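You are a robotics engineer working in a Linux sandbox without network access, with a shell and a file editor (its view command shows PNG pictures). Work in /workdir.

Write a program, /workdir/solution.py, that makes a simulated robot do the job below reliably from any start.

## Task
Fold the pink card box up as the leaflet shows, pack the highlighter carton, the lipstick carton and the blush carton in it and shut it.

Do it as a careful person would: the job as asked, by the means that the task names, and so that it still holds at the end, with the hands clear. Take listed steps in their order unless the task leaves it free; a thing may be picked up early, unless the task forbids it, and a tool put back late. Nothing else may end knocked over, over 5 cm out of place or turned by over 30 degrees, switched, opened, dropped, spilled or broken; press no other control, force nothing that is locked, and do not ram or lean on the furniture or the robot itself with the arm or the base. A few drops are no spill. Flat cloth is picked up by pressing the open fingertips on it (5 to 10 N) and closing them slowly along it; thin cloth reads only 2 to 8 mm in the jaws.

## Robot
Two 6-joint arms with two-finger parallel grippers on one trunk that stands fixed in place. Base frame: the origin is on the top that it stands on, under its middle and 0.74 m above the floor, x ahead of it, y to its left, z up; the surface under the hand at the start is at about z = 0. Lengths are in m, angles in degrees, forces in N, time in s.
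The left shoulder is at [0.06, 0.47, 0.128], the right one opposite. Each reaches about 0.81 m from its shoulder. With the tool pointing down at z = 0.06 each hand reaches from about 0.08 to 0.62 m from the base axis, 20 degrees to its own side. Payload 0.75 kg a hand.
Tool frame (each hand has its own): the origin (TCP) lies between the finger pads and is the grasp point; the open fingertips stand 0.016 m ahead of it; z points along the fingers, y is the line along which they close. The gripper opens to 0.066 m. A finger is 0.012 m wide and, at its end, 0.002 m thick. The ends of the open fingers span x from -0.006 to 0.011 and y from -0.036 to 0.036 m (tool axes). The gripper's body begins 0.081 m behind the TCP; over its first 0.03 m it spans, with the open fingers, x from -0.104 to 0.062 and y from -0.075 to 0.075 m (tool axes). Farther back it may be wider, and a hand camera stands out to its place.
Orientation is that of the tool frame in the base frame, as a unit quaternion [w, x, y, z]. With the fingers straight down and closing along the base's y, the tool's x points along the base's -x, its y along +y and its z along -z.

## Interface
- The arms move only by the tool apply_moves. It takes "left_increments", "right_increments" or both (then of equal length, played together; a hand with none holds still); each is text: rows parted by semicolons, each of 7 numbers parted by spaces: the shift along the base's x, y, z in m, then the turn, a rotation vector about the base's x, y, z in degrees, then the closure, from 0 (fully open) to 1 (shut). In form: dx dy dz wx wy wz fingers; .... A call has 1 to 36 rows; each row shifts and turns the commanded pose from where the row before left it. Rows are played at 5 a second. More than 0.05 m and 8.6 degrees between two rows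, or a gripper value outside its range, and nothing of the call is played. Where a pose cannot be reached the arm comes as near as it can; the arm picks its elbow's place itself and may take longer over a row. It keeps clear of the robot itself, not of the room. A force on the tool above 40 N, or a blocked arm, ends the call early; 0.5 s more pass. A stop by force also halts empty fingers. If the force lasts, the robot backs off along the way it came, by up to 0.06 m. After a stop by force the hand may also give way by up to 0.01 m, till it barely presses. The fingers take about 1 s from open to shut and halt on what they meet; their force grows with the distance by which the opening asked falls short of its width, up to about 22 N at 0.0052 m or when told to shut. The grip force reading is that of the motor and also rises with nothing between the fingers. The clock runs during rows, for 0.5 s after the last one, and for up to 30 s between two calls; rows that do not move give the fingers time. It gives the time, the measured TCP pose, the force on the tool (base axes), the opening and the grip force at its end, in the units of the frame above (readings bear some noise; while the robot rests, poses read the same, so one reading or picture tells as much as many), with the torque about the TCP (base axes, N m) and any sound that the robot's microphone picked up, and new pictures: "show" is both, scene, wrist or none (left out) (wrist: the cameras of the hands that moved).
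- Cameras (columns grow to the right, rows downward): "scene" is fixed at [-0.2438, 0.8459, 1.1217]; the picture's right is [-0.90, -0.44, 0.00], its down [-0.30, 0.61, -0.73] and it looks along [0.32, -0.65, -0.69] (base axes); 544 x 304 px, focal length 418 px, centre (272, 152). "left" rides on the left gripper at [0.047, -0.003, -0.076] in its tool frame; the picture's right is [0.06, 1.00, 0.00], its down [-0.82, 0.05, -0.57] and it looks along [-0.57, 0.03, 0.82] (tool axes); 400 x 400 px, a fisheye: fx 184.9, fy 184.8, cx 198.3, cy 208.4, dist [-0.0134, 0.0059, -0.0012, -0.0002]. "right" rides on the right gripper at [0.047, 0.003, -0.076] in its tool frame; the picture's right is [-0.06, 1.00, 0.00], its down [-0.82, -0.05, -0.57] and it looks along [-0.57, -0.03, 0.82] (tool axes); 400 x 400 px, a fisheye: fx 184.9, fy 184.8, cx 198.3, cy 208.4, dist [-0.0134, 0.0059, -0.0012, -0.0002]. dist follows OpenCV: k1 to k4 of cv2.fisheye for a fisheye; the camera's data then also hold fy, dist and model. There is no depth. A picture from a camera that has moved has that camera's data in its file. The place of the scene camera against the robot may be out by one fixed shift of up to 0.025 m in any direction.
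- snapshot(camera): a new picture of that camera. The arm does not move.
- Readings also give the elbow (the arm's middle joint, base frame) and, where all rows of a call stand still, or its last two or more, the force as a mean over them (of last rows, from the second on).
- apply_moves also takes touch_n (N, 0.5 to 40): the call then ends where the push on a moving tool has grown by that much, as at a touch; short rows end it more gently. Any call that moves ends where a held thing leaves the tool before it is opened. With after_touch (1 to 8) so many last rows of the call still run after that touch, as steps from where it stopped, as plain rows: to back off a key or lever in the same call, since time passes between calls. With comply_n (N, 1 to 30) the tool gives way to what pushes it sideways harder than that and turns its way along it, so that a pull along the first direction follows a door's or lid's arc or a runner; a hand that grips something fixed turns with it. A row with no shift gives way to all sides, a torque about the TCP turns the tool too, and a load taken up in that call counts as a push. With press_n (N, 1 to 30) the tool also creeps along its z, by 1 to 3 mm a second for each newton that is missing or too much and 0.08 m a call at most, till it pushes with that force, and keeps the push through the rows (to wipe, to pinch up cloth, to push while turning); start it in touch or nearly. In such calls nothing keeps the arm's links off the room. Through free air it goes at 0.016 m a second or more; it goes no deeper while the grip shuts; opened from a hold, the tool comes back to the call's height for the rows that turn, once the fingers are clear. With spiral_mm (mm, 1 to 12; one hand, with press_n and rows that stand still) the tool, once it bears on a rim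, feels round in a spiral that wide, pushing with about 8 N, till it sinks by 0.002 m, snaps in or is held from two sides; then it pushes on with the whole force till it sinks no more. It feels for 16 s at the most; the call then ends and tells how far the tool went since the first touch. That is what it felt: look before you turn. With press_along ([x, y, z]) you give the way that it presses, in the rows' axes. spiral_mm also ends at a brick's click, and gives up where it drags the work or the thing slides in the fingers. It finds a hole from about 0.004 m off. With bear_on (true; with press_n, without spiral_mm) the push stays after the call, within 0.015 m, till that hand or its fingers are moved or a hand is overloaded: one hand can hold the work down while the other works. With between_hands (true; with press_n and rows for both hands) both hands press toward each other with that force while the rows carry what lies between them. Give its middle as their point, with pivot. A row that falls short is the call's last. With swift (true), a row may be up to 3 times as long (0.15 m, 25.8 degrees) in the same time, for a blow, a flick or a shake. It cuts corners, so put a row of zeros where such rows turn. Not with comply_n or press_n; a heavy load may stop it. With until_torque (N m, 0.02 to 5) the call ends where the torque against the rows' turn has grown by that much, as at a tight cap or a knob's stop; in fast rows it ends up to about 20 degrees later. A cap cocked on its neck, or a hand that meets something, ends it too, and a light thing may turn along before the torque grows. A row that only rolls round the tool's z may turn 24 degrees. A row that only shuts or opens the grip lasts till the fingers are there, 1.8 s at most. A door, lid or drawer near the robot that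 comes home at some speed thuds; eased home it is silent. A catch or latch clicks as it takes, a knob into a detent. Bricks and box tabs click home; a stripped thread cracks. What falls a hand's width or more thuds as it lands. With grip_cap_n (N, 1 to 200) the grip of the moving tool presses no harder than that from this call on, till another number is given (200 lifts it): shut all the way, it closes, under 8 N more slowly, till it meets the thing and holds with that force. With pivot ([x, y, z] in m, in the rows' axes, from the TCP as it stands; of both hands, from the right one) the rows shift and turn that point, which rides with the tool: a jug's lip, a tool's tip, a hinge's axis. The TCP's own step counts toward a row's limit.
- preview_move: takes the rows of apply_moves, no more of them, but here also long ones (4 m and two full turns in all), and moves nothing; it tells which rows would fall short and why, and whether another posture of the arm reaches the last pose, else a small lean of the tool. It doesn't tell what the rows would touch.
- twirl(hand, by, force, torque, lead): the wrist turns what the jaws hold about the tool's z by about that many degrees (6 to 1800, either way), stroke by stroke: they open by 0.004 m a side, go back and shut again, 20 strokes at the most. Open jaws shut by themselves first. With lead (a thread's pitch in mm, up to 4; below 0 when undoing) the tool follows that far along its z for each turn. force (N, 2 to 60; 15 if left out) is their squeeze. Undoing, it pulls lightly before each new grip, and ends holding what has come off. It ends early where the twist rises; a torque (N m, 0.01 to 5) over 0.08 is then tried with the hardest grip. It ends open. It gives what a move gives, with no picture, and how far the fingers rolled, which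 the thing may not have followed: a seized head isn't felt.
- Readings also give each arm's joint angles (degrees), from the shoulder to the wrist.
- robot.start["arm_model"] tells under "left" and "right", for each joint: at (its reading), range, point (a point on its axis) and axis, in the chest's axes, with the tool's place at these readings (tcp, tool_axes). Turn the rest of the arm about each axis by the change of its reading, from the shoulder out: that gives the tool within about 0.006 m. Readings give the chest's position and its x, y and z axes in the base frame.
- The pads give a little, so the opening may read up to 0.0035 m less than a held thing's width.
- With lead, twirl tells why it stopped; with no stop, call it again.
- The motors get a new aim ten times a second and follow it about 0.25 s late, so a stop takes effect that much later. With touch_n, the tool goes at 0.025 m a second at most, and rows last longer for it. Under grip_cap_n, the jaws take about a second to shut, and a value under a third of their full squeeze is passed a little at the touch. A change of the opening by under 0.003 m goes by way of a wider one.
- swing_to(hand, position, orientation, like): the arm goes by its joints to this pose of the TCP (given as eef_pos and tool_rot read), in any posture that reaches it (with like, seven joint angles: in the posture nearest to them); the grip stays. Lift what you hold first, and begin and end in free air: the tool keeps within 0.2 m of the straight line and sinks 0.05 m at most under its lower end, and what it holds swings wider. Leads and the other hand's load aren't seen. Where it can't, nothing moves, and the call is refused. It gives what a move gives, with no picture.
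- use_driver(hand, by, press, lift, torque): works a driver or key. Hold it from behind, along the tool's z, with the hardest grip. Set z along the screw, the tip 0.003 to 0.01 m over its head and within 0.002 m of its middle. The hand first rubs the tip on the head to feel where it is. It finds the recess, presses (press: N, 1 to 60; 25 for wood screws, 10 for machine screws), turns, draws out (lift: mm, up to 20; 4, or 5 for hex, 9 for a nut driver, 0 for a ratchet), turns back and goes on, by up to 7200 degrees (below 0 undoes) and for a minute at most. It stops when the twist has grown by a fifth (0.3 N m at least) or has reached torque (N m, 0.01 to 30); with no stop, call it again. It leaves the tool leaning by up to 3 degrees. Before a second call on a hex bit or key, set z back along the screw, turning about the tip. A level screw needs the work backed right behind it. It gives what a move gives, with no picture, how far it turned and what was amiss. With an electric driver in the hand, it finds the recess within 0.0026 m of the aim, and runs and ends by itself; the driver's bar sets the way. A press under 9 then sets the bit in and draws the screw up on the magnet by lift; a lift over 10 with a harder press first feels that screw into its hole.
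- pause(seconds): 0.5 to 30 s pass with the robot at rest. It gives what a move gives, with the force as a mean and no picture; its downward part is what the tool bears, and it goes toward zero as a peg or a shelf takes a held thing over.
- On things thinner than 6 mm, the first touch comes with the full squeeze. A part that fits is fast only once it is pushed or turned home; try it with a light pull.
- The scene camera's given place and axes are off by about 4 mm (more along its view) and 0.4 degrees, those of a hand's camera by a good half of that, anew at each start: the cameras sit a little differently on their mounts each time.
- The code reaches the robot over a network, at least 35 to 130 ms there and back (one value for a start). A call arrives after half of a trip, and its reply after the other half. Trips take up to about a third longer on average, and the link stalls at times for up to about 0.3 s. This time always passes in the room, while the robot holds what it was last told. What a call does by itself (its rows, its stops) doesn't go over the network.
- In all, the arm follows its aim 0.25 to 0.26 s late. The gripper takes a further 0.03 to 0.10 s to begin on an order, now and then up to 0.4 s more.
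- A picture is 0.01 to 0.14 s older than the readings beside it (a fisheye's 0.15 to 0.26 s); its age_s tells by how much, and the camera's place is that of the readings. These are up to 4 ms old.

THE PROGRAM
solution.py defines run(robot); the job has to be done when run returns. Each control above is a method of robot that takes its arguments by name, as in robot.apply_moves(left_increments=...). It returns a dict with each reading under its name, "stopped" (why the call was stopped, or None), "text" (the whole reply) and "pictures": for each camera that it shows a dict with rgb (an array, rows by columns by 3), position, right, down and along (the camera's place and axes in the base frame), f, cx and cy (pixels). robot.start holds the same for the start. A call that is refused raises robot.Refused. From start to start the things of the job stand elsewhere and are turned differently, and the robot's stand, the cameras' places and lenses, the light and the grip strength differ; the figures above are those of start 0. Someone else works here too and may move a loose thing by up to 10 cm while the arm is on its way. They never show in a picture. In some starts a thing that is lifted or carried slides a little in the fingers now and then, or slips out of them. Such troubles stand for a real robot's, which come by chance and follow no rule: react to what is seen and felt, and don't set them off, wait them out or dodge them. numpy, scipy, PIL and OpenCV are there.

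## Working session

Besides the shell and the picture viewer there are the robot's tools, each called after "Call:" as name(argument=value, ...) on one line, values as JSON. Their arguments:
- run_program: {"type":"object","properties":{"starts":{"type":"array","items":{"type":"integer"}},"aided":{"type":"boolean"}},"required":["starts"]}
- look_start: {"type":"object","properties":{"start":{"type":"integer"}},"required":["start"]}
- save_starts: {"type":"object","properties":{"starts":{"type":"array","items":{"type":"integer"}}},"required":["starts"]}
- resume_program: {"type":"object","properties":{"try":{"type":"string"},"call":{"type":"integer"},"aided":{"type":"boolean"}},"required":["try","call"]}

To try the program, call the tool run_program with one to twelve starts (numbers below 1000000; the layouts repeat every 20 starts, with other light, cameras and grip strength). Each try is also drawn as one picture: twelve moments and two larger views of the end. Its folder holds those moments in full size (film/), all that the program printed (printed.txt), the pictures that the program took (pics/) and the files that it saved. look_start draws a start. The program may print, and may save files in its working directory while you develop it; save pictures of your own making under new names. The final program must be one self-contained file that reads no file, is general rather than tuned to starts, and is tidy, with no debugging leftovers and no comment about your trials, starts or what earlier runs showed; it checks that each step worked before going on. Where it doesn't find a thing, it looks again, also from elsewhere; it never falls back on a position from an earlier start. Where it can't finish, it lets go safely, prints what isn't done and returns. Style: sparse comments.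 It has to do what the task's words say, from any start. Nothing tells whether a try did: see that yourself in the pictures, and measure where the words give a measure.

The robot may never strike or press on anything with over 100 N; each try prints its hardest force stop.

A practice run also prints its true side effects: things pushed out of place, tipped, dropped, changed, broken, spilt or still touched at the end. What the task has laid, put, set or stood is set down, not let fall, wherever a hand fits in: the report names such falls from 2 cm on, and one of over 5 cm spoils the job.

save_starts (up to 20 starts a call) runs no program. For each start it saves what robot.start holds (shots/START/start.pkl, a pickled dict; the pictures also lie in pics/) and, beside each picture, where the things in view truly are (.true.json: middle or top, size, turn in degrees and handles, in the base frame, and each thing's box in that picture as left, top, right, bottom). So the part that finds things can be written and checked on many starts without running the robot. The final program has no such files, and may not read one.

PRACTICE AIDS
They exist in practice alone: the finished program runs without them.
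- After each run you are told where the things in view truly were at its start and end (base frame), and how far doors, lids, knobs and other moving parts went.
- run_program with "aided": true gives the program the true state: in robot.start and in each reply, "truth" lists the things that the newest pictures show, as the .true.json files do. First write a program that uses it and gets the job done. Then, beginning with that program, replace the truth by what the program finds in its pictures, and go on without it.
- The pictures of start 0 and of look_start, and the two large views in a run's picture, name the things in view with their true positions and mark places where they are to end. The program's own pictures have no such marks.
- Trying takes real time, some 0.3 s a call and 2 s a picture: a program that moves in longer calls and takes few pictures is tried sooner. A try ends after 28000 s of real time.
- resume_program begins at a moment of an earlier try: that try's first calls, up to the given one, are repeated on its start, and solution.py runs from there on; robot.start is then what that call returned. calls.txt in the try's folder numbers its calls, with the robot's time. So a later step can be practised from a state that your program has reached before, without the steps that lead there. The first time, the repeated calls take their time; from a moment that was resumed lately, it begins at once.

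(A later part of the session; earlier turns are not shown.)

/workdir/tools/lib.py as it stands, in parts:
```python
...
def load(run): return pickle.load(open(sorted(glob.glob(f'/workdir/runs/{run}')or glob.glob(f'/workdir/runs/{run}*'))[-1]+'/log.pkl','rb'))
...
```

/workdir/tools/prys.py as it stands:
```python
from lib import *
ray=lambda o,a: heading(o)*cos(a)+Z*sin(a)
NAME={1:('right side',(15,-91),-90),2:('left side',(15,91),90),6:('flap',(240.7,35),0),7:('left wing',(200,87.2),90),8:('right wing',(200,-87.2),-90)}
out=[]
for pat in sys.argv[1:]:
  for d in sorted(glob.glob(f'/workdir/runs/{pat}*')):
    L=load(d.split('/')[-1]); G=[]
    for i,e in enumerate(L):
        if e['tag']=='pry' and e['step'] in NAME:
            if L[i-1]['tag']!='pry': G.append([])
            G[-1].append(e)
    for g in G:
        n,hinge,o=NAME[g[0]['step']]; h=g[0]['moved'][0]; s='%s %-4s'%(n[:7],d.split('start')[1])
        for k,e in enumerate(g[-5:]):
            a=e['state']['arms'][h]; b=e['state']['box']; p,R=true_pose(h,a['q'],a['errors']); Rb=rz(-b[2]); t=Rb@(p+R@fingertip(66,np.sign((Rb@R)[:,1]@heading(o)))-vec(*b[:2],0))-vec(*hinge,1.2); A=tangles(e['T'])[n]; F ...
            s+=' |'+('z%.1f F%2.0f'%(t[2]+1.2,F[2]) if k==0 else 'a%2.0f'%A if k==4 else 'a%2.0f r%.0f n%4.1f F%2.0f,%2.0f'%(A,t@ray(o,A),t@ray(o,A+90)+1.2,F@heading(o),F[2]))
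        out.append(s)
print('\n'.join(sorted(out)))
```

Call:
run_program(starts=[108,115,101,100,111,104,117,118], aided=true)

```text
start 108: the program ran to its end; ended at 981 s after 359 calls; force stops 0; side effects: none; picture: runs/038_start108/film.png
truly, at the start (base frame, m): pink card box middle [0.155, -0.092, 0.001], turned -103.0 degrees; highlighter carton middle [0.054, -0.334, 0.017], turned -80.0 degrees; pink card box inside top [0.156, -0.092, 0.003], turned -103.0 degrees; lipstick carton middle [0.142, -0.329, 0.019], turned -91.0 degrees; blush carton middle [0.229, -0.323, 0.017], turned -94.0 degrees; white wash cloth middle [0.305, -0.492, 0.019], its own corners [[0.378, -0.444, 0.003], [0.371, -0.555, 0.003], [0.236, -0.451, 0.003], [0.378, -0.417, 0.013]], 36% lying open; pink card box right lid wing middle [0.309, -0.237, 0.001], turned to 0.0 degrees (shut 90.0, open 0.0); pink card box right back ear middle [0.217, -0.227, 0.001], turned to 0.0 degrees (shut 90.0, open 0.0); narrow work board middle [0.142, -0.329, 0.004], turned -86.0 degrees; pink card box lid middle [0.33, -0.132, 0.001], turned to -0.0 degrees (shut 90.0, open 0.0); pink card box lid flap middle [0.411, -0.151, 0.001], turned to 0.0 degrees (shut 90.0, open 0.0); pink card box right side middle [0.128, -0.207, 0.001], turned to -0.0 degrees (shut 90.0, open 0.0); pink card box back wall middle [0.244, -0.112, 0.001], turned to -0.0 degrees (shut 90.0, open 0.0)
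truly, at the end (base frame, m): pink card box middle [0.243, 0.018, 0.001], turned -10.0 degrees; highlighter carton middle [0.206, -0.053, 0.028], turned 170.0 degrees; pink card box inside top [0.244, 0.02, 0.003], turned -10.0 degrees; lipstick carton middle [0.244, 0.01, 0.014], turned -101.0 degrees; blush carton middle [0.229, -0.323, 0.017], turned -94.0 degrees; pink card box lid flap middle [0.282, 0.242, 0.104], turned to 45.8 degrees (shut 90.0, open 0.0); pink card box left lid wing middle [0.185, 0.191, 0.073], turned to 90.9 degrees (shut 90.0, open 0.0); pink card box lid middle [0.271, 0.183, 0.054], turned to -0.6 degrees (shut 90.0, open 0.0); pink card box right lid wing middle [0.356, 0.162, 0.073], turned to 91.5 degrees (shut 90.0, open 0.0); narrow work board middle [0.142, -0.329, 0.004], turned -86.0 degrees; pink card box back wall middle [0.258, 0.106, 0.014], turned to 28.1 degrees (shut 90.0, open 0.0); pink card box left back ear middle [0.193, 0.093, 0.027], turned to 86.1 degrees (shut 90.0, open 0.0); white wash cloth middle [0.305, -0.492, 0.019], its own corners [[0.378, -0.444, 0.003], [0.371, -0.555, 0.003], [0.236, -0.451, 0.003], [0.378, -0.417, 0.013]], 36% lying open; pink card box right back ear middle [0.316, 0.072, 0.027], turned to 85.9 degrees (shut 90.0, open 0.0); pink card box wall top middle [0.233, -0.044, 0.054], turned to 87.8 degrees (shut 90.0, open 0.0); pink card box front wall middle [0.232, -0.046, 0.028], turned to 89.5 degrees (shut 90.0, open 0.0)
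truly, parts that move: pink card box right lid wing turns from 90 (shut) to 0 (open) degrees: 0 at the start, 0 to 172 on the way, 91.5 at the end; pink card box right back ear turns from 90 (shut) to 0 (open) degrees: 0 at the start, -80.4 to 161.8 on the way, 85.9 at the end; pink card box lid turns from 90 (shut) to 0 (open) degrees: -0 at the start, -7.3 to 8.9 on the way, -0.6 at the end; pink card box lid flap turns from 90 (shut) to 0 (open) degrees: 0 at the start, 0 to 94.7 on the way, 45.8 at the end; pink card box right side turns from 90 (shut) to 0 (open) degrees: -0 at the start, -0 to 163.4 on the way, 89.8 at the end; pink card box back wall turns from 90 (shut) to 0 (open) degrees: -0 at the start, -1.3 to 84.5 on the way, 28.1 at the end; pink card box left side turns from 90 (shut) to 0 (open) degrees: -0 at the start, -0 to 163.6 on the way, 90 at the end; pink card box left back ear turns from 90 (shut) to 0 (open) degrees: 0 at the start, -80.4 to 162.1 on the way, 86.1 at the end

start 115: the program ran to its end; ended at 981 s after 384 calls; force stops 0; side effects: none; picture: runs/038_start115/film.png
truly, at the start (base frame, m): pink card box middle [0.145, -0.046, 0.001], turned -79.0 degrees; highlighter carton middle [0.169, -0.297, 0.017], turned -81.0 degrees; pink card box inside top [0.147, -0.046, 0.003], turned -79.0 degrees; lipstick carton middle [0.257, -0.292, 0.019], turned -92.0 degrees; blush carton middle [0.345, -0.288, 0.017], turned -95.0 degrees; pink card box lid middle [0.321, -0.012, 0.001], turned to -0.0 degrees (shut 90.0, open 0.0); pink card box back wall middle [0.236, -0.029, 0.001], turned to -0.0 degrees (shut 90.0, open 0.0); pink card box left lid wing middle [0.304, 0.094, 0.001], turned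 to 0.0 degrees (shut 90.0, open 0.0); pink card box lid flap middle [0.403, 0.004, 0.001], turned to 0.0 degrees (shut 90.0, open 0.0); pink card box left back ear middle [0.212, 0.086, 0.001], turned to 0.0 degrees (shut 90.0, open 0.0); pink card box right lid wing middle [0.345, -0.116, 0.001], turned to 0.0 degrees (shut 90.0, open 0.0); pink card box right back ear middle [0.258, -0.144, 0.001], turned to 0.0 degrees (shut 90.0, open 0.0); narrow work board middle [0.257, -0.292, 0.004], turned -87.0 degrees; pink card box left side middle [0.123, 0.069, 0.001], turned to -0.0 degrees (shut 90.0, open 0.0); white wash cloth middle [0.305, -0.492, 0.019], its own corners [[0.378, -0.444, 0.003], [0.371, -0.555, 0.003], [0.236, -0.451, 0.003], [0.378, -0.417, 0.013]], 36% lying open; pink card box right side middle [0.168, -0.162, 0.001], turned to -0.0 degrees (shut 90.0, open 0.0)
truly, at the end (base frame, m): pink card box inside top [0.245, 0.024, 0.003], turned -9.0 degrees; narrow work board middle [0.257, -0.292, 0.004], turned -87.0 degrees; pink card box back wall middle [0.255, 0.088, 0.028], turned to 87.6 degrees (shut 90.0, open 0.0); white wash cloth middle [0.305, -0.492, 0.019], its own corners [[0.378, -0.444, 0.003], [0.371, -0.555, 0.003], [0.236, -0.451, 0.003], [0.378, -0.417, 0.013]], 36% lying open; pink card box wall top middle [0.234, -0.04, 0.054], turned to 94.2 degrees (shut 90.0, open 0.0); pink card box lid middle [0.245, 0.029, 0.054], turned to 92.3 degrees (shut 90.0, open 0.0); pink card box front wall middle [0.234, -0.042, 0.028], turned to 89.5 degrees (shut 90.0, open 0.0); pink card box inner wall middle [0.235, -0.036, 0.028], turned to 85.0 degrees (shut 90.0, open 0.0); pink card box lid flap middle [0.236, -0.033, 0.032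], turned to 87.5 degrees (shut 90.0, open 0.0); pink card box left lid wing middle [0.158, 0.04, 0.034], turned to 88.5 degrees (shut 90.0, open 0.0); pink card box left side middle [0.154, 0.037, 0.028], turned to 90.0 degrees (shut 90.0, open 0.0); pink card box right side middle [0.335, 0.008, 0.028], turned to 89.9 degrees (shut 90.0, open 0.0); box leaflet middle [0.586, -0.015, 0.133], turned -97.0 degrees
truly, parts that move: pink card box lid turns from 90 (shut) to 0 (open) degrees: -0 at the start, -4.9 to 92.3 on the way, 92.3 at the end; pink card box back wall turns from 90 (shut) to 0 (open) degrees: -0 at the start, -1.2 to 87.6 on the way, 87.6 at the end; pink card box left lid wing turns from 90 (shut) to 0 (open) degrees: 0 at the start, 0 to 170.3 on the way, 88.5 at the end; pink card box lid flap turns from 90 (shut) to 0 (open) degrees: 0 at the start, 0 to 98.5 on the way, 87.5 at the end; pink card box left back ear turns from 90 (shut) to 0 (open) degrees: 0 at the start, -80.4 to 162 on the way, 89.5 at the end; pink card box right lid wing turns from 90 (shut) to 0 (open) degrees: 0 at the start, 0 to 172 on the way, 89.2 at the end; pink card box right back ear turns from 90 (shut) to 0 (open) degrees: 0 at the start, -80.4 to 161.4 on the way, 89.5 at the end; pink card box left side turns from 90 (shut) to 0 (open) degrees: -0 at the start, -0 to 163.8 on the way, 90 at the end

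start 101: the program ran to its end; ended at 944 s after 348 calls; force stops 0; side effects: none; picture: runs/038_start101/film.png
truly, at the start (base frame, m): pink card box middle [0.165, -0.074, 0.001], turned -75.0 degrees; highlighter carton middle [0.281, -0.303, 0.017], turned 101.0 degrees; pink card box inside top [0.167, -0.074, 0.003], turned -75.0 degrees; lipstick carton middle [0.193, -0.311, 0.019], turned 90.0 degrees; blush carton middle [0.105, -0.319, 0.017], turned 87.0 degrees; white wash cloth middle [0.305, -0.492, 0.019], its own corners [[0.377, -0.445, 0.003], [0.37, -0.555, 0.003], [0.236, -0.451, 0.003], [0.378, -0.417, 0.013]], 36% lying open; narrow work board middle [0.193, -0.311, 0.004], turned 95.0 degrees; pink card box right back ear middle [0.284, -0.164, 0.001], turned to 0.0 degrees (shut 90.0, open 0.0); pink card box right lid wing middle [0.369, -0.13, 0.001], turned to 0.0 degrees (shut 90.0, open 0.0); pink card box right side middle [0.196, -0.188, 0.001], turned to -0.0 degrees (shut 90.0, open 0.0); pink card box right front ear middle [0.107, -0.212, 0.001], turned to -0.0 degrees (shut 90.0, open 0.0); lilac tray middle [0.44, -0.755, 0.018], turned -90.0 degrees; pink card box back wall middle [0.254, -0.051, 0.001], turned to -0.0 degrees (shut 90.0, open 0.0); pink card box lid middle [0.339, -0.028, 0.001], turned to -0.0 degrees (shut 90.0, open 0.0)
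truly, at the end (base frame, m): pink card box middle [0.24, 0.018, 0.001], turned -10.0 degrees; highlighter carton middle [0.282, -0.303, 0.017], turned 101.0 degrees; pink card box inside top [0.241, 0.019, 0.003], turned -10.0 degrees; lipstick carton middle [0.243, 0.008, 0.015], turned 80.0 degrees; blush carton middle [0.105, -0.319, 0.017], turned 87.0 degrees; pink card box lid flap middle [0.279, 0.233, 0.114], turned to 49.2 degrees (shut 90.0, open 0.0); pink card box lid middle [0.269, 0.178, 0.06], turned to 0.3 degrees (shut 90.0, open 0.0); pink card box left lid wing middle [0.182, 0.186, 0.079], turned to 90.7 degrees (shut 90.0, open 0.0); pink card box right lid wing middle [0.353, 0.156, 0.079], turned to 92.8 degrees (shut 90.0, open 0.0); narrow work board middle [0.193, -0.311, 0.004], turned 95.0 degrees; pink card box back wall middle [0.256, 0.105, 0.015], turned to 31.0 degrees (shut 90.0, open 0.0); pink card box left back ear middle [0.19, 0.093, 0.027], turned to 86.2 degrees (shut 90.0, open 0.0); white wash cloth middle [0.305, -0.492, 0.019], its own corners [[0.377, -0.445, 0.003], [0.37, -0.555, 0.003], [0.236, -0.451, 0.003], [0.378, -0.417, 0.013]], 36% lying open; pink card box right back ear middle [0.314, 0.07, 0.028], turned to 86.3 degrees (shut 90.0, open 0.0); pink card box wall top middle [0.229, -0.044, 0.054], turned to 85.0 degrees (shut 90.0, open 0.0); pink card box front wall middle [0.229, -0.047, 0.028], turned to 89.5 degrees (shut 90.0, open 0.0)
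truly, parts that move: pink card box right back ear turns from 90 (shut) to 0 (open) degrees: 0 at the start, -80.4 to 162.5 on the way, 86.3 at the end; pink card box right lid wing turns from 90 (shut) to 0 (open) degrees: 0 at the start, 0 to 172 on the way, 92.8 at the end; pink card box right side turns from 90 (shut) to 0 (open) degrees: -0 at the start, -0 to 163.3 on the way, 89.4 at the end; pink card box right front ear turns from 90 (shut) to 0 (open) degrees: -0 at the start, -79.3 to 163.6 on the way, 89.6 at the end; pink card box back wall turns from 90 (shut) to 0 (open) degrees: -0 at the start, -1.3 to 83.7 on the way, 31 at the end; pink card box lid turns from 90 (shut) to 0 (open) degrees: -0 at the start, -7.4 to 8.6 on the way, 0.3 at the end; pink card box left lid wing turns from 90 (shut) to 0 (open) degrees: 0 at the start, 0 to 172 on the way, 90.7 at the end; pink card box left back ear turns from 90 (shut) to 0 (open) degrees: 0 at the start, -80.4 to 162.5 on the way, 86.2 at the end

start 100: the program ran to its end; ended at 921 s after 359 calls; force stops 0; side effects: none; picture: runs/038_start100/film.png
truly, at the start (base frame, m): pink card box middle [0.155, -0.057, 0.001], turned -113.0 degrees; highlighter carton middle [0.01, -0.301, 0.017], turned -92.0 degrees; pink card box inside top [0.157, -0.058, 0.003], turned -113.0 degrees; lipstick carton middle [0.097, -0.313, 0.019], turned -103.0 degrees; blush carton middle [0.184, -0.325, 0.017], turned -106.0 degrees; white wash cloth middle [0.305, -0.492, 0.019], its own corners [[0.377, -0.445, 0.003], [0.37, -0.555, 0.003], [0.236, -0.451, 0.003], [0.378, -0.417, 0.013]], 36% lying open; pink card box right lid wing middle [0.282, -0.227, 0.001], turned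 to 0.0 degrees (shut 90.0, open 0.0); pink card box right back ear middle [0.193, -0.201, 0.001], turned to 0.0 degrees (shut 90.0, open 0.0); pink card box lid flap middle [0.397, -0.16, 0.001], turned to 0.0 degrees (shut 90.0, open 0.0); narrow work board middle [0.097, -0.313, 0.004], turned -98.0 degrees; pink card box lid middle [0.32, -0.127, 0.001], turned to -0.0 degrees (shut 90.0, open 0.0); pink card box back wall middle [0.24, -0.093, 0.001], turned to -0.0 degrees (shut 90.0, open 0.0); pink card box right side middle [0.109, -0.166, 0.001], turned to -0.0 degrees (shut 90.0, open 0.0); pink card box left lid wing middle [0.365, -0.03, 0.001], turned to 0.0 degrees (shut 90.0, open 0.0)
truly, at the end (base frame, m): pink card box inside top [0.244, 0.026, 0.003], turned -9.0 degrees; pink card box back wall middle [0.255, 0.09, 0.028], turned to 87.6 degrees (shut 90.0, open 0.0); narrow work board middle [0.097, -0.312, 0.004], turned -98.0 degrees; pink card box wall top middle [0.234, -0.038, 0.054], turned to 84.4 degrees (shut 90.0, open 0.0); white wash cloth middle [0.305, -0.492, 0.019], its own corners [[0.377, -0.445, 0.003], [0.37, -0.555, 0.003], [0.236, -0.451, 0.003], [0.378, -0.417, 0.013]], 36% lying open; pink card box lid middle [0.245, 0.03, 0.054], turned to 92.5 degrees (shut 90.0, open 0.0); pink card box front wall middle [0.233, -0.041, 0.028], turned to 89.5 degrees (shut 90.0, open 0.0); pink card box inner wall middle [0.234, -0.035, 0.028], turned to 94.7 degrees (shut 90.0, open 0.0); pink card box lid flap middle [0.235, -0.031, 0.031], turned to 87.3 degrees (shut 90.0, open 0.0); pink card box left lid wing middle [0.158, 0.041, 0.034], turned to 89.0 degrees (shut 90.0, open 0.0); pink card box left side middle [0.154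, 0.039, 0.028], turned to 89.9 degrees (shut 90.0, open 0.0); pink card box right side middle [0.334, 0.009, 0.028], turned to 89.3 degrees (shut 90.0, open 0.0); box leaflet middle [0.58, -0.009, 0.133], turned -84.0 degrees
truly, parts that move: pink card box right lid wing turns from 90 (shut) to 0 (open) degrees: 0 at the start, 0 to 172 on the way, 89.6 at the end; pink card box right back ear turns from 90 (shut) to 0 (open) degrees: 0 at the start, -80.4 to 161.6 on the way, 89.5 at the end; pink card box lid flap turns from 90 (shut) to 0 (open) degrees: 0 at the start, 0 to 97.7 on the way, 87.3 at the end; pink card box lid turns from 90 (shut) to 0 (open) degrees: -0 at the start, -6.2 to 92.5 on the way, 92.5 at the end; pink card box back wall turns from 90 (shut) to 0 (open) degrees: -0 at the start, -1.3 to 87.6 on the way, 87.6 at the end; pink card box right side turns from 90 (shut) to 0 (open) degrees: -0 at the start, -0 to 163.4 on the way, 89.3 at the end; pink card box left lid wing turns from 90 (shut) to 0 (open) degrees: 0 at the start, 0 to 172 on the way, 89 at the end; pink card box left side turns from 90 (shut) to 0 (open) degrees: -0 at the start, -0 to 163.5 on the way, 89.9 at the end

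start 111: the program ran to its end; ended at 944 s after 368 calls; force stops 0; side effects: none; picture: runs/038_start111/film.png
truly, at the start (base frame, m): pink card box middle [0.183, -0.077, 0.001], turned -111.0 degrees; highlighter carton middle [0.045, -0.329, 0.017], turned -85.0 degrees; pink card box inside top [0.185, -0.078, 0.003], turned -111.0 degrees; lipstick carton middle [0.133, -0.331, 0.019], turned -96.0 degrees; blush carton middle [0.221, -0.333, 0.017], turned -99.0 degrees; pink card box right lid wing middle [0.316, -0.243, 0.001], turned to 0.0 degrees (shut 90.0, open 0.0); pink card box right back ear middle [0.227, -0.22, 0.001], turned to 0.0 degrees (shut 90.0, open 0.0); white wash cloth middle [0.305, -0.492, 0.019], its own corners [[0.377, -0.445, 0.003], [0.37, -0.555, 0.003], [0.236, -0.451, 0.003], [0.378, -0.417, 0.013]], 36% lying open; narrow work board middle [0.133, -0.331, 0.004], turned -91.0 degrees; pink card box lid middle [0.351, -0.142, 0.001], turned to -0.0 degrees (shut 90.0, open 0.0); pink card box right side middle [0.141, -0.187, 0.001], turned to -0.0 degrees (shut 90.0, open 0.0); pink card box lid flap middle [0.429, -0.171, 0.001], turned to 0.0 degrees (shut 90.0, open 0.0); pink card box back wall middle [0.269, -0.11, 0.001], turned to -0.0 degrees (shut 90.0, open 0.0); pink card box right front ear middle [0.055, -0.154, 0.001], turned to -0.0 degrees (shut 90.0, open 0.0); box leaflet middle [0.587, -0.108, 0.133], turned -87.0 degrees; pink card box left lid wing middle [0.392, -0.043, 0.001], turned to 0.0 degrees (shut 90.0, open 0.0)
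truly, at the end (base frame, m): pink card box inside top [0.241, 0.029, 0.003], turned -9.0 degrees; narrow work board middle [0.133, -0.331, 0.004], turned -91.0 degrees; pink card box back wall middle [0.251, 0.094, 0.028], turned to 87.6 degrees (shut 90.0, open 0.0); pink card box wall top middle [0.231, -0.035, 0.054], turned to 83.3 degrees (shut 90.0, open 0.0); white wash cloth middle [0.305, -0.492, 0.019], its own corners [[0.377, -0.445, 0.003], [0.37, -0.555, 0.003], [0.236, -0.451, 0.003], [0.378, -0.417, 0.013]], 36% lying open; pink card box lid middle [0.242, 0.034, 0.055], turned to 91.5 degrees (shut 90.0, open 0.0); pink card box front wall middle [0.231, -0.037, 0.028], turned to 89.5 degrees (shut 90.0, open 0.0); pink card box lid flap middle [0.232, -0.027, 0.034], turned to 88.2 degrees (shut 90.0, open 0.0); pink card box inner wall middle [0.232, -0.031, 0.029], turned to 95.9 degrees (shut 90.0, open 0.0); pink card box left lid wing middle [0.155, 0.044, 0.035], turned to 89.7 degrees (shut 90.0, open 0.0); pink card box left side middle [0.15, 0.042, 0.028], turned to 89.9 degrees (shut 90.0, open 0.0); pink card box right side middle [0.331, 0.014, 0.028], turned to 89.2 degrees (shut 90.0, open 0.0); box leaflet middle [0.587, -0.108, 0.133], turned -87.0 degrees
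truly, parts that move: pink card box right lid wing turns from 90 (shut) to 0 (open) degrees: 0 at the start, 0 to 172 on the way, 89.7 at the end; pink card box right back ear turns from 90 (shut) to 0 (open) degrees: 0 at the start, -80.4 to 162.4 on the way, 89.5 at the end; pink card box lid turns from 90 (shut) to 0 (open) degrees: -0 at the start, -2.4 to 91.5 on the way, 91.5 at the end; pink card box right side turns from 90 (shut) to 0 (open) degrees: -0 at the start, -0 to 163.2 on the way, 89.2 at the end; pink card box lid flap turns from 90 (shut) to 0 (open) degrees: 0 at the start, 0 to 99.4 on the way, 88.2 at the end; pink card box back wall turns from 90 (shut) to 0 (open) degrees: -0 at the start, -1.3 to 87.6 on the way, 87.6 at the end; pink card box right front ear turns from 90 (shut) to 0 (open) degrees: -0 at the start, -79.2 to 162.9 on the way, 89.6 at the end; pink card box left lid wing turns from 90 (shut) to 0 (open) degrees: 0 at the start, 0 to 172 on the way, 89.7 at the end

start 104: the program ran to its end; ended at 921 s after 359 calls; force stops 0; side effects: none; picture: runs/038_start104/film.png
truly, at the start (base frame, m): pink card box middle [0.164, -0.012, 0.001], turned -99.0 degrees; highlighter carton middle [0.029, -0.322, 0.017], turned -84.0 degrees; pink card box inside top [0.166, -0.013, 0.003], turned -99.0 degrees; lipstick carton middle [0.117, -0.322, 0.019], turned -95.0 degrees; blush carton middle [0.205, -0.322, 0.017], turned -98.0 degrees; pink card box back wall middle [0.255, -0.027, 0.001], turned to -0.0 degrees (shut 90.0, open 0.0); pink card box lid middle [0.342, -0.041, 0.001], turned to -0.0 degrees (shut 90.0, open 0.0); pink card box left back ear middle [0.273, 0.089, 0.001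], turned to 0.0 degrees (shut 90.0, open 0.0); pink card box left lid wing middle [0.362, 0.064, 0.001], turned to 0.0 degrees (shut 90.0, open 0.0); pink card box right lid wing middle [0.328, -0.147, 0.001], turned to 0.0 degrees (shut 90.0, open 0.0); pink card box right back ear middle [0.236, -0.143, 0.001], turned to 0.0 degrees (shut 90.0, open 0.0); pink card box lid flap middle [0.424, -0.054, 0.001], turned to 0.0 degrees (shut 90.0, open 0.0); pink card box left side middle [0.183, 0.104, 0.001], turned to -0.0 degrees (shut 90.0, open 0.0); pink card box right side middle [0.146, -0.128, 0.001], turned to -0.0 degrees (shut 90.0, open 0.0); pink card box front wall middle [0.074, 0.002, 0.001], turned to -0.0 degrees (shut 90.0, open 0.0); pink card box left front ear middle [0.092, 0.118, 0.001], turned to -0.0 degrees (shut 90.0, open 0.0)
truly, at the end (base frame, m): pink card box inside top [0.245, 0.029, 0.003], turned -9.0 degrees; narrow work board middle [0.117, -0.322, 0.004], turned -90.0 degrees; pink card box back wall middle [0.255, 0.093, 0.028], turned to 87.7 degrees (shut 90.0, open 0.0); white wash cloth middle [0.305, -0.492, 0.019], its own corners [[0.377, -0.445, 0.003], [0.37, -0.555, 0.003], [0.236, -0.451, 0.003], [0.378, -0.417, 0.013]], 36% lying open; pink card box wall top middle [0.234, -0.035, 0.054], turned to 83.4 degrees (shut 90.0, open 0.0); pink card box lid middle [0.245, 0.034, 0.052], turned to 93.5 degrees (shut 90.0, open 0.0); pink card box front wall middle [0.233, -0.038, 0.028], turned to 89.5 degrees (shut 90.0, open 0.0); pink card box inner wall middle [0.235, -0.031, 0.029], turned to 95.7 degrees (shut 90.0, open 0.0); pink card box lid flap middle [0.235, -0.028, 0.029], turned to 86.3 degrees (shut 90.0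, open 0.0); pink card box left lid wing middle [0.159, 0.045, 0.033], turned to 89.5 degrees (shut 90.0, open 0.0); pink card box left side middle [0.154, 0.042, 0.028], turned to 89.9 degrees (shut 90.0, open 0.0); pink card box right side middle [0.334, 0.012, 0.028], turned to 89.8 degrees (shut 90.0, open 0.0); box leaflet middle [0.597, -0.09, 0.133], turned -87.0 degrees
truly, parts that move: pink card box back wall turns from 90 (shut) to 0 (open) degrees: -0 at the start, -1.2 to 87.7 on the way, 87.7 at the end; pink card box lid turns from 90 (shut) to 0 (open) degrees: -0 at the start, -7.8 to 93.5 on the way, 93.5 at the end; pink card box left back ear turns from 90 (shut) to 0 (open) degrees: 0 at the start, -80.4 to 161.2 on the way, 89.5 at the end; pink card box left lid wing turns from 90 (shut) to 0 (open) degrees: 0 at the start, 0 to 172 on the way, 89.5 at the end; pink card box right lid wing turns from 90 (shut) to 0 (open) degrees: 0 at the start, 0 to 172 on the way, 90 at the end; pink card box right back ear turns from 90 (shut) to 0 (open) degrees: 0 at the start, -80.4 to 162 on the way, 89.5 at the end; pink card box lid flap turns from 90 (shut) to 0 (open) degrees: 0 at the start, 0 to 98.6 on the way, 86.3 at the end; pink card box left side turns from 90 (shut) to 0 (open) degrees: -0 at the start, -0 to 163.6 on the way, 89.9 at the end

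start 117: the program ran to its end; ended at 987 s after 374 calls; force stops 0; side effects: none; picture: runs/038_start117/film.png
truly, at the start (base frame, m): pink card box middle [0.198, -0.055, 0.001], turned -82.0 degrees; highlighter carton middle [0.041, -0.322, 0.017], turned -76.0 degrees; pink card box inside top [0.199, -0.055, 0.003], turned -82.0 degrees; lipstick carton middle [0.129, -0.31, 0.019], turned -87.0 degrees; blush carton middle [0.216, -0.297, 0.017], turned -90.0 degrees; pink card box back wall middle [0.289, -0.042, 0.001], turned to -0.0 degrees (shut 90.0, open 0.0); pink card box lid middle [0.375, -0.03, 0.001], turned to -0.0 degrees (shut 90.0, open 0.0); pink card box left back ear middle [0.272, 0.074, 0.001], turned to 0.0 degrees (shut 90.0, open 0.0); white wash cloth middle [0.305, -0.492, 0.019], its own corners [[0.378, -0.444, 0.003], [0.371, -0.555, 0.003], [0.236, -0.451, 0.003], [0.378, -0.417, 0.013]], 36% lying open; pink card box left lid wing middle [0.363, 0.077, 0.001], turned to 0.0 degrees (shut 90.0, open 0.0); pink card box left side middle [0.181, 0.061, 0.001], turned to -0.0 degrees (shut 90.0, open 0.0); pink card box right back ear middle [0.305, -0.158, 0.001], turned to 0.0 degrees (shut 90.0, open 0.0); pink card box right lid wing middle [0.394, -0.135, 0.001], turned to 0.0 degrees (shut 90.0, open 0.0); pink card box right side middle [0.214, -0.171, 0.001], turned to -0.0 degrees (shut 90.0, open 0.0); pink card box lid flap middle [0.458, -0.018, 0.001], turned to 0.0 degrees (shut 90.0, open 0.0); pink card box front wall middle [0.107, -0.068, 0.001], turned to -0.0 degrees (shut 90.0, open 0.0)
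truly, at the end (base frame, m): pink card box inside top [0.239, 0.021, 0.003], turned -9.0 degrees; narrow work board middle [0.129, -0.309, 0.004], turned -82.0 degrees; pink card box back wall middle [0.249, 0.086, 0.028], turned to 87.6 degrees (shut 90.0, open 0.0); pink card box wall top middle [0.228, -0.042, 0.054], turned to 83.9 degrees (shut 90.0, open 0.0); white wash cloth middle [0.305, -0.492, 0.019], its own corners [[0.378, -0.444, 0.003], [0.371, -0.555, 0.003], [0.236, -0.451, 0.003], [0.378, -0.417, 0.013]], 36% lying open; pink card box lid middle [0.239, 0.026, 0.055], turned to 91.2 degrees (shut 90.0, open 0.0); pink card box front wall middle [0.228, -0.045, 0.028], turned to 89.5 degrees (shut 90.0, open 0.0); pink card box lid flap middle [0.229, -0.035, 0.034], turned to 88.4 degrees (shut 90.0, open 0.0); pink card box inner wall middle [0.229, -0.039, 0.029], turned to 95.3 degrees (shut 90.0, open 0.0); pink card box left lid wing middle [0.153, 0.037, 0.035], turned to 89.7 degrees (shut 90.0, open 0.0); pink card box left side middle [0.148, 0.035, 0.028], turned to 89.9 degrees (shut 90.0, open 0.0); pink card box right side middle [0.329, 0.005, 0.028], turned to 89.7 degrees (shut 90.0, open 0.0); box leaflet middle [0.586, 0.026, 0.133], turned -83.0 degrees
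truly, parts that move: pink card box back wall turns from 90 (shut) to 0 (open) degrees: -0 at the start, -1.3 to 87.6 on the way, 87.6 at the end; pink card box lid turns from 90 (shut) to 0 (open) degrees: -0 at the start, -5.8 to 91.2 on the way, 91.2 at the end; pink card box left back ear turns from 90 (shut) to 0 (open) degrees: 0 at the start, -80.4 to 161.8 on the way, 89.5 at the end; pink card box left lid wing turns from 90 (shut) to 0 (open) degrees: 0 at the start, 0 to 172 on the way, 89.7 at the end; pink card box left side turns from 90 (shut) to 0 (open) degrees: -0 at the start, -0 to 163.3 on the way, 89.9 at the end; pink card box right back ear turns from 90 (shut) to 0 (open) degrees: 0 at the start, -80.4 to 163 on the way, 89.5 at the end; pink card box right lid wing turns from 90 (shut) to 0 (open) degrees: 0 at the start, 0 to 172 on the way, 91 at the end; pink card box right side turns from 90 (shut) to 0 (open) degrees: -0 at the start, -0 to 163.2 on the way, 89.7 at the end

start 118: the program ran to its end; ended at 86 s after 46 calls; force stops 0; side effects: none; picture: runs/038_start118/film.png
truly, at the start (base frame, m): pink card box middle [0.186, 0.026, 0.001], turned -119.0 degrees; highlighter carton middle [0.076, -0.251, 0.017], turned -86.0 degrees; pink card box inside top [0.188, 0.025, 0.003], turned -119.0 degrees; lipstick carton middle [0.164, -0.253, 0.019], turned -97.0 degrees; blush carton middle [0.251, -0.256, 0.017], turned -100.0 degrees; pink card box back wall middle [0.267, -0.019, 0.001], turned to -0.0 degrees (shut 90.0, open 0.0); pink card box lid middle [0.343, -0.061, 0.001], turned to -0.0 degrees (shut 90.0, open 0.0); pink card box left back ear middle [0.323, 0.084, 0.001], turned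 to 0.0 degrees (shut 90.0, open 0.0); white wash cloth middle [0.305, -0.442, 0.019], its own corners [[0.378, -0.394, 0.003], [0.371, -0.505, 0.003], [0.236, -0.401, 0.003], [0.378, -0.367, 0.013]], 36% lying open; pink card box left lid wing middle [0.398, 0.031, 0.001], turned to 0.0 degrees (shut 90.0, open 0.0); pink card box right back ear middle [0.21, -0.121, 0.001], turned to 0.0 degrees (shut 90.0, open 0.0); pink card box right lid wing middle [0.295, -0.156, 0.001], turned to 0.0 degrees (shut 90.0, open 0.0); pink card box left side middle [0.243, 0.129, 0.001], turned to -0.0 degrees (shut 90.0, open 0.0); pink card box lid flap middle [0.416, -0.101, 0.001], turned to 0.0 degrees (shut 90.0, open 0.0); pink card box right side middle [0.129, -0.077, 0.001], turned to -0.0 degrees (shut 90.0, open 0.0); pink card box front wall middle [0.106, 0.07, 0.001], turned to -0.0 degrees (shut 90.0, open 0.0)
truly, at the end (base frame, m): pink card box middle [0.186, 0.026, 0.001], turned -119.0 degrees; highlighter carton middle [0.076, -0.251, 0.017], turned -86.0 degrees; pink card box inside top [0.188, 0.025, 0.003], turned -119.0 degrees; lipstick carton middle [0.164, -0.253, 0.019], turned -97.0 degrees; blush carton middle [0.251, -0.256, 0.017], turned -100.0 degrees; pink card box left lid wing middle [0.398, 0.031, 0.001], turned to 0.0 degrees (shut 90.0, open 0.0); narrow work board middle [0.164, -0.253, 0.004], turned -92.0 degrees; pink card box left back ear middle [0.323, 0.084, 0.001], turned to 0.0 degrees (shut 90.0, open 0.0); pink card box right lid wing middle [0.295, -0.156, 0.001], turned to 0.0 degrees (shut 90.0, open 0.0); box leaflet middle [0.593, -0.031, 0.133], turned -85.0 degrees; white wash cloth middle [0.305, -0.442, 0.019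], its own corners [[0.378, -0.394, 0.003], [0.371, -0.505, 0.003], [0.236, -0.401, 0.003], [0.378, -0.367, 0.013]], 36% lying open; pink card box right back ear middle [0.21, -0.121, 0.001], turned to 0.0 degrees (shut 90.0, open 0.0); pink card box lid middle [0.343, -0.061, 0.001], turned to -0.0 degrees (shut 90.0, open 0.0); pink card box left side middle [0.243, 0.129, 0.001], turned to -0.0 degrees (shut 90.0, open 0.0); pink card box lid flap middle [0.416, -0.101, 0.001], turned to 0.0 degrees (shut 90.0, open 0.0); pink card box back wall middle [0.267, -0.019, 0.001], turned to -0.0 degrees (shut 90.0, open 0.0)
truly, parts that move: pink card box back wall turns from 90 (shut) to 0 (open) degrees: -0 at the start, -0 to -0 on the way, -0 at the end; pink card box lid turns from 90 (shut) to 0 (open) degrees: -0 at the start, -0 to -0 on the way, -0 at the end; pink card box left back ear turns from 90 (shut) to 0 (open) degrees: 0 at the start, 0 to 0 on the way, 0 at the end; pink card box left lid wing turns from 90 (shut) to 0 (open) degrees: 0 at the start, 0 to 0 on the way, 0 at the end; pink card box right back ear turns from 90 (shut) to 0 (open) degrees: 0 at the start, 0 to 0 on the way, 0 at the end; pink card box right lid wing turns from 90 (shut) to 0 (open) degrees: 0 at the start, 0 to 0 on the way, 0 at the end; pink card box left side turns from 90 (shut) to 0 (open) degrees: -0 at the start, -0 to -0 on the way, -0 at the end; pink card box lid flap turns from 90 (shut) to 0 (open) degrees: 0 at the start, 0 to 0 on the way, 0 at the end
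```

```bash
cd /workdir
./pa 038
```

```text
## runs/038_start100
== 13 shutting the lid t=858
   find_box [239.5 19.9 80.3] err [ 0.6 -0.7 -0.2] 0.98 f=48(87)
   ALL DONE
   t=921 real 1050
   glance 0.73@6 0.80@7 0.86@2 | cartons 0.21 0.472 0.30 0.74 0.094 0.78 0.39 0.142 0.29
## runs/038_start101
== 2 raising the left side t=184
   find_box [164.9 6.4 1.4] err [-0.8 0.5 0.1] 0.98 lfe=-28(-39)
== 3 turning in the back ears t=233
   find_box [255.8 49.3 103.6] err [0.1 0.5 0.3] 1.00 lfe=-28(-39)
   find_box [255.9 50.1 103.6] err [-0.8 0.2 0.3] 0.99 lfe=-28(-39)
== 10 packing the lipstick carton t=764
   == -> False
== 10 packing the lipstick carton t=802
   While packing the lipstick carton: the lipstick carton is not to be seen
== 10 packing the lipstick carton t=845
   While packing the lipstick carton: the lipstick carton is not to be seen
== 10 packing the lipstick carton t=894
   While packing the lipstick carton: the lipstick carton is not to be seen
   NOT DONE
   t=944 real 1139
   glance 0.76@3 0.77@3 0.78@6 | cartons 0.37 0.507 0.16 0.30 0.046 0.23 0.047 0.22 0.027 0.34 0.037 0.30 0.038 0.34
## runs/038_start104
== 13 shutting the lid t=858
   find_box [239.4 24.1 80. ] err [ 0.5 -0.3 -0.4] 0.99 f=47(86)
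   ALL DONE
   t=921 real 1080
   glance 0.62@6 0.83@7 0.85@9 | cartons 0.24 0.514 0.35 0.70 0.104 0.76 0.40 0.135 0.29
## runs/038_start108
== 11 packing the highlighter carton t=823
   == -> False
== 11 packing the highlighter carton t=858
   While packing the highlighter carton: the highlighter carton is not to be seen
== 11 packing the highlighter carton t=911
   While packing the highlighter carton: the highlighter carton is not to be seen
== 11 packing the highlighter carton t=946
   While packing the highlighter carton: the highlighter carton is not to be seen
   NOT DONE
   t=981 real 1182
   glance 0.57@6 0.68@11 0.81@3 | cartons 0.31 0.311 0.26 0.69 0.060 0.10 0.09 0.10
## runs/038_start111
== 13 shutting the lid t=881
   find_box [239.8 22.8 80.2] err [ 0.6 -1. 0.1] 1.00 f=48(88)
   ALL DONE
   t=944 real 1167
   glance 0.61@7 0.69@6 0.78@2 | cartons 0.25 0.355 0.26 0.73 0.064 0.71 0.37 0.084 0.26
## runs/038_start115
== 13 shutting the lid t=856
   While shutting the lid: the lid does not go down
== 13 shutting the lid t=914
   find_box [242.8 24.3 81. ] err [-0.7 2.1 -0.7] 0.94 f=46(57)
   find_box [242.4 25.5 81.4] err [-1. 1.3 -0.2] 0.99 f=46(88)
   ALL DONE
   t=981 real 1173
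   glance 0.69@6 0.74@7 0.82@9 | cartons 0.42 0.562 0.34 0.69 0.095 0.73 0.40 0.108 0.28
## runs/038_start117
== 13 shutting the lid t=923
   find_box [239.4 20.6 80.4] err [ 1.4 -0.2 -0.5] 1.00 f=47(88)
   ALL DONE
   t=987 real 1277
   glance 0.82@6 0.84@9 0.85@7 | cartons 0.44 0.440 0.34 0.68 0.084 0.69 0.41 0.133 0.28
## runs/038_start118
== 0 finding the flat box t=4
   #13 park |l[429 111 174] e[169.2 -169.4 3.9] F[14 -13 10] ['stopped in row 15 (left hand): the arm was blocked; ']
   While finding the flat box: stopped in row 15 (left hand): the arm was blocked; 
   #15 park |l[429 111 173] e[169.4 -169.5 2.8] F[15 -14 10] ['left hand out of reach, approached as far as the arm can: row 1 (row 1: joint 3, 5 at its end (1 is at the sho']
   #17 park |l[429 110 172] e[169.3 -169.6 2.5] F[14 -14 9] ['left hand out of reach, approached as far as the arm can: row 1 (row 1: joint 3, 5 at its end (1 is at the sho']
   #19 park |l[429 110 172] e[169.1 -169.6 1.9] F[15 -12 9] ['left hand out of reach, approached as far as the arm can: row 1 (row 1: joint 3, 5 at its end (1 is at the sho']
== 0 finding the flat box t=61
   #23 shoot |l[429 110 168] e[199.4 129.8 -34.7] F[-1 3 -5] ['left hand out of reach, approached as far as the arm can: row 1 (row 1: joint 5 at its end (1 is at the should']
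   While finding the flat box: a hand fell short
== 0 finding the flat box t=65
   #27 shoot |l[428 110 174] e[198.2 129.9 -28.9] F[15 -13 10] ['left hand out of reach, approached as far as the arm can: row 1 (row 1: joint 5 at its end (1 is at the should']
   While finding the flat box: a hand fell short
   #29 park |l[428 110 173] e[168.2 -170.4 3.5] F[9 -7 4] ['left hand out of reach, approached as far as the arm can: row 1 (row 1: joint 5 at its end (1 is at the should']
   #31 park |l[428 110 173] e[168.2 -170.5 3.3] F[10 -9 6] ['left hand out of reach, approached as far as the arm can: row 1 (row 1: joint 5 at its end (1 is at the should']
   #33 park |l[428 110 173] e[168.1 -170.5 3.2] F[10 -10 6] ['left hand out of reach, approached as far as the arm can: row 1 (row 1: joint 5 at its end (1 is at the should']
== 0 finding the flat box t=75
   #37 shoot |l[426 107 170] e[196.5 127.3 -32.5] F[-2 2 -4] ['left hand out of reach, approached as far as the arm can: row 1 (row 1: joint 5 at its end (1 is at the should']
   While finding the flat box: a hand fell short
   #39 park |l[426 107 171] e[166.4 -173. 0.7] F[-1 2 -4] ['left hand out of reach, approached as far as the arm can: row 1 (row 1: joint 5 at its end (1 is at the should']
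   #41 park |l[426 107 171] e[166.4 -172.7 1.2] F[-1 2 -4] ['left hand out of reach, approached as far as the arm can: row 1 (row 1: joint 5 at its end (1 is at the should']
   #43 park |l[426 107 172] e[166.1 -172.7 2. ] F[-1 0 -4] ['left hand out of reach, approached as far as the arm can: row 1 (row 1: joint 5 at its end (1 is at the should']
   NOT DONE
   t=86 real 93
   glance | cartons
```

```bash
cd /workdir; ./pr 038_start118 150 | sed -n 5,18p; ./pr 038_start108 150 | sed -n '/== 10/,/== -> False/p' | grep -v -e shoot -e park -e spot_ | cut -c1-140; ./py - <<'E'
from lib import *
for e in load('038_start118')[6:14]: print(e['n'],e['tag'],e['left_joint angles'],e['goal']['left'].round())
E
```

```text
== 0 finding the flat box t=4
#4 shoot |l[235 -35 194] e[5.1 -14.5 -8.8] F[6 -15 5]  
  find_blank [189.1  36.5 -27.   -4.2   2.7   0.1] 0.88
#5 shoot |l[268 -9 154] e[61.8 -149.5 29.1] F[10 -24 13]  
  find_blank [193.4  29.7 -27.3  -6.3   2.7  -0.7] 0.84
#6 shoot |l[297 6 150] e[74.8 -143.3 24.6] F[15 -24 14]  
  find_blank [192.6  30.3 -27.6  -8.5   3.5  -0.3] 0.86
#7 shoot |l[216 -22 148] e[11.6 -45.9 5.5] F[4 -19 9]  
  find_blank [192.6  34.4 -26.9  -1.    2.3  -0.9] 0.98
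#8 shoot |l[375 67 132] e[25.3 -20.6 -0. ] F[23 -21 12]  
  find_blank [185.2  35.2 -28.2  -8.7   2.8   1.3] 0.90
#9 shoot |l[296 11 162] e[54.2 -117. 18.6] F[8 -18 5]  
  find_blank [186.4  29.1 -26.9  -5.1   1.8  -0.3] 0.99
#10 shoot |l[248 -12 165] e[13.7 -44.5 10. ] F[5 -19 11]  
== 10 packing the lipstick carton t=785
  measure_carton 0.31 [ 141.3 -329.3   90. ]
  lettering 0.311
#284 pick |r[-362 39 42] e[-1.1 -0.1 -2.9] F[1 1 2]  
#285 feel_down |r[-360 40 13] e[0.8 0.7 -1.5] F[-1 0 3]  
#286 feel_down |r[-361 40 9] e[0.1 0.8 -2.1] F[0 -1 3]  
#287 feel_down |r[-361 39 9] e[0.1 0.5 -0.2] F[-5 2 18]  
#288 pick |r[-357 39 16] e[4.3 -0.2 2.3] F[0 0 -2] o22.9  lips(144 -328 20 -1/0)
#289 pick |r[-360 38 77] e[1. -1.1 -0.3] F[0 0 -4] o22.9  lips(145 -332 81 -1/0)
#290 pack |r[2 -6 85] e[0.9 -2.6 7.3] F[-6 1 -1] o22.9  lips(248 19 89 -11/1)
#291 pack |r[3 -6 51] e[1.9 -2.6 5.8] F[1 0 2] o22.9  lips(248 20 54 -11/0)
#292 feel_down |r[3 -4 19] e[1. -1. 2.7] F[0 -1 2] o22.9  lips(246 19 22 -11/0)
#293 feel_down |r[3 -4 16] e[0.9 -0.9 2.8] F[1 0 2] o22.9  lips(246 19 20 -11/0)
#294 feel_down |r[2 -4 13] e[0.4 -0.6 2.5] F[2 0 2] o22.9  lips(246 19 17 -11/0)
#295 feel_down |r[2 -3 11] e[-0.1 -0.3 2.5] F[0 1 3] o22.9  lips(246 18 14 -11/1)
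#296 feel_down |r[2 -4 10] e[0.8 -0.6 4.3] F[-2 0 5] o22.9  lips(246 19 14 -11/0)
#297 feel_down |r[3 -4 10] e[1.7 -0.6 6.5] F[-3 1 9] o22.9  pink(243 22 1 80/0)
#298 pack |r[1.8 -3.4 3.6] e[0.2 -0.4 0.2] F[-4 1 3]  
  find_box [241.1  20.8  80.3] err [ 0.8 -1.1  0.3] share 0.99 rs=88(90) rbe=85(86) rfe=91(90) ls=88(90) lbe=91(86) lfe=91(90) fw=90(90) wt=
  measure_carton 0.26 [245.   17.2  80.3]
== -> True
== 11 packing the highlighter carton t=823
  measure_carton 0.69 [  51.9 -334.8   10. ]
  lettering 0.060
#303 pick |r[-367 133 41] e[0.8 0.8 -4.3] F[0 0 2]  
#304 feel_down |r[-368 132 12] e[-0.7 0.1 -2.3] F[1 0 3]  
#305 feel_down |r[-369 132 10] e[-1.1 -0.3 -1.8] F[0 1 2]  
#306 feel_down |r[-368 132 9] e[-0.8 -0.3 -0.2] F[-5 0 17]  
#307 pick |r[-365 133 15] e[2.3 0.7 1.2] F[0 0 0] o54.8  
#308 pick |r[-366 129 76] e[1.3 -2.7 -0.5] F[1 0 -3] o54.8  high(56 -330 68 10/35)
#309 pack |r[2 28 86] e[0.6 -2.4 9.6] F[-9 1 -2] o54.8  lips(278 76 14 -30/0) high(203 30 78 -100/34) pink(281 84 1 61/0)
#310 pack |r[2 15 61] e[0.4 -15. 17.6] F[0 -3 10] o54.9  high(212 29 64 -102/2)
#311 feel_down |r[9 15 58] e[7.3 -15. 43.3] F[-8 0 36] o55.2  lips(279 82 13 -30/0) high(213 35 62 -101/7) pink(282 90 1 61/0) wt=88 iw=91 l
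#312 pack |r[1 26 22] e[-0.8 -3.9 7.2] F[-4 -1 23]  lips(279 82 14 -31/0) high(217 10 29 -110/108)
  find_box [280.   90.4  60.7] err [ 0.7  0.4 -0.3] share 0.99 rs=88(90) rbe=85(86) rfe=91(90) ls=88(90) lbe=91(86) lfe=91(90) fw=90(90) wt=
  measure_carton 0.10 [227.7  84.2  73.7]
== -> False
7 shoot [78.1, 60.9, 0.0, 3.4, -16.3, 127.0, -50.6] [ 79.  20.  77. -15.  80. -39.]
8 shoot [40.2, 64.9, 0.0, 5.2, 37.9, 126.7, -5.3] [ 38.  27.  75.  35.  84. -27.]
9 shoot [66.2, 58.6, 0.0, 4.0, -11.4, 126.7, 60.9] [ 69. -12. 124. -22.  37.  83.]
10 shoot [76.7, 59.7, 0.0, 3.5, -25.8, 127.0, 92.5] [ 79.  17.  81. -25.  77. 113.]
11 shoot [46.5, 63.8, 0.0, 5.1, 22.2, 126.4, 132.4] [ 37. -10. 132.  42.  43.  95.]
12 shoot [42.9, 67.8, 0.0, 5.3, 35.6, 126.6, 118.1] [41. 31. 75. 36. 80. 93.]
13 park [41.4, 56.4, 0.0, 5.7, 7.5, 125.9, 47.2] [ 40. -17. 116.   4.  78.  39.]
14 let_go [41.4, 56.5, 0.0, 5.7, 7.5, 125.9, 47.2] [ 41.  51.  16.   7. 121.  46.]
```

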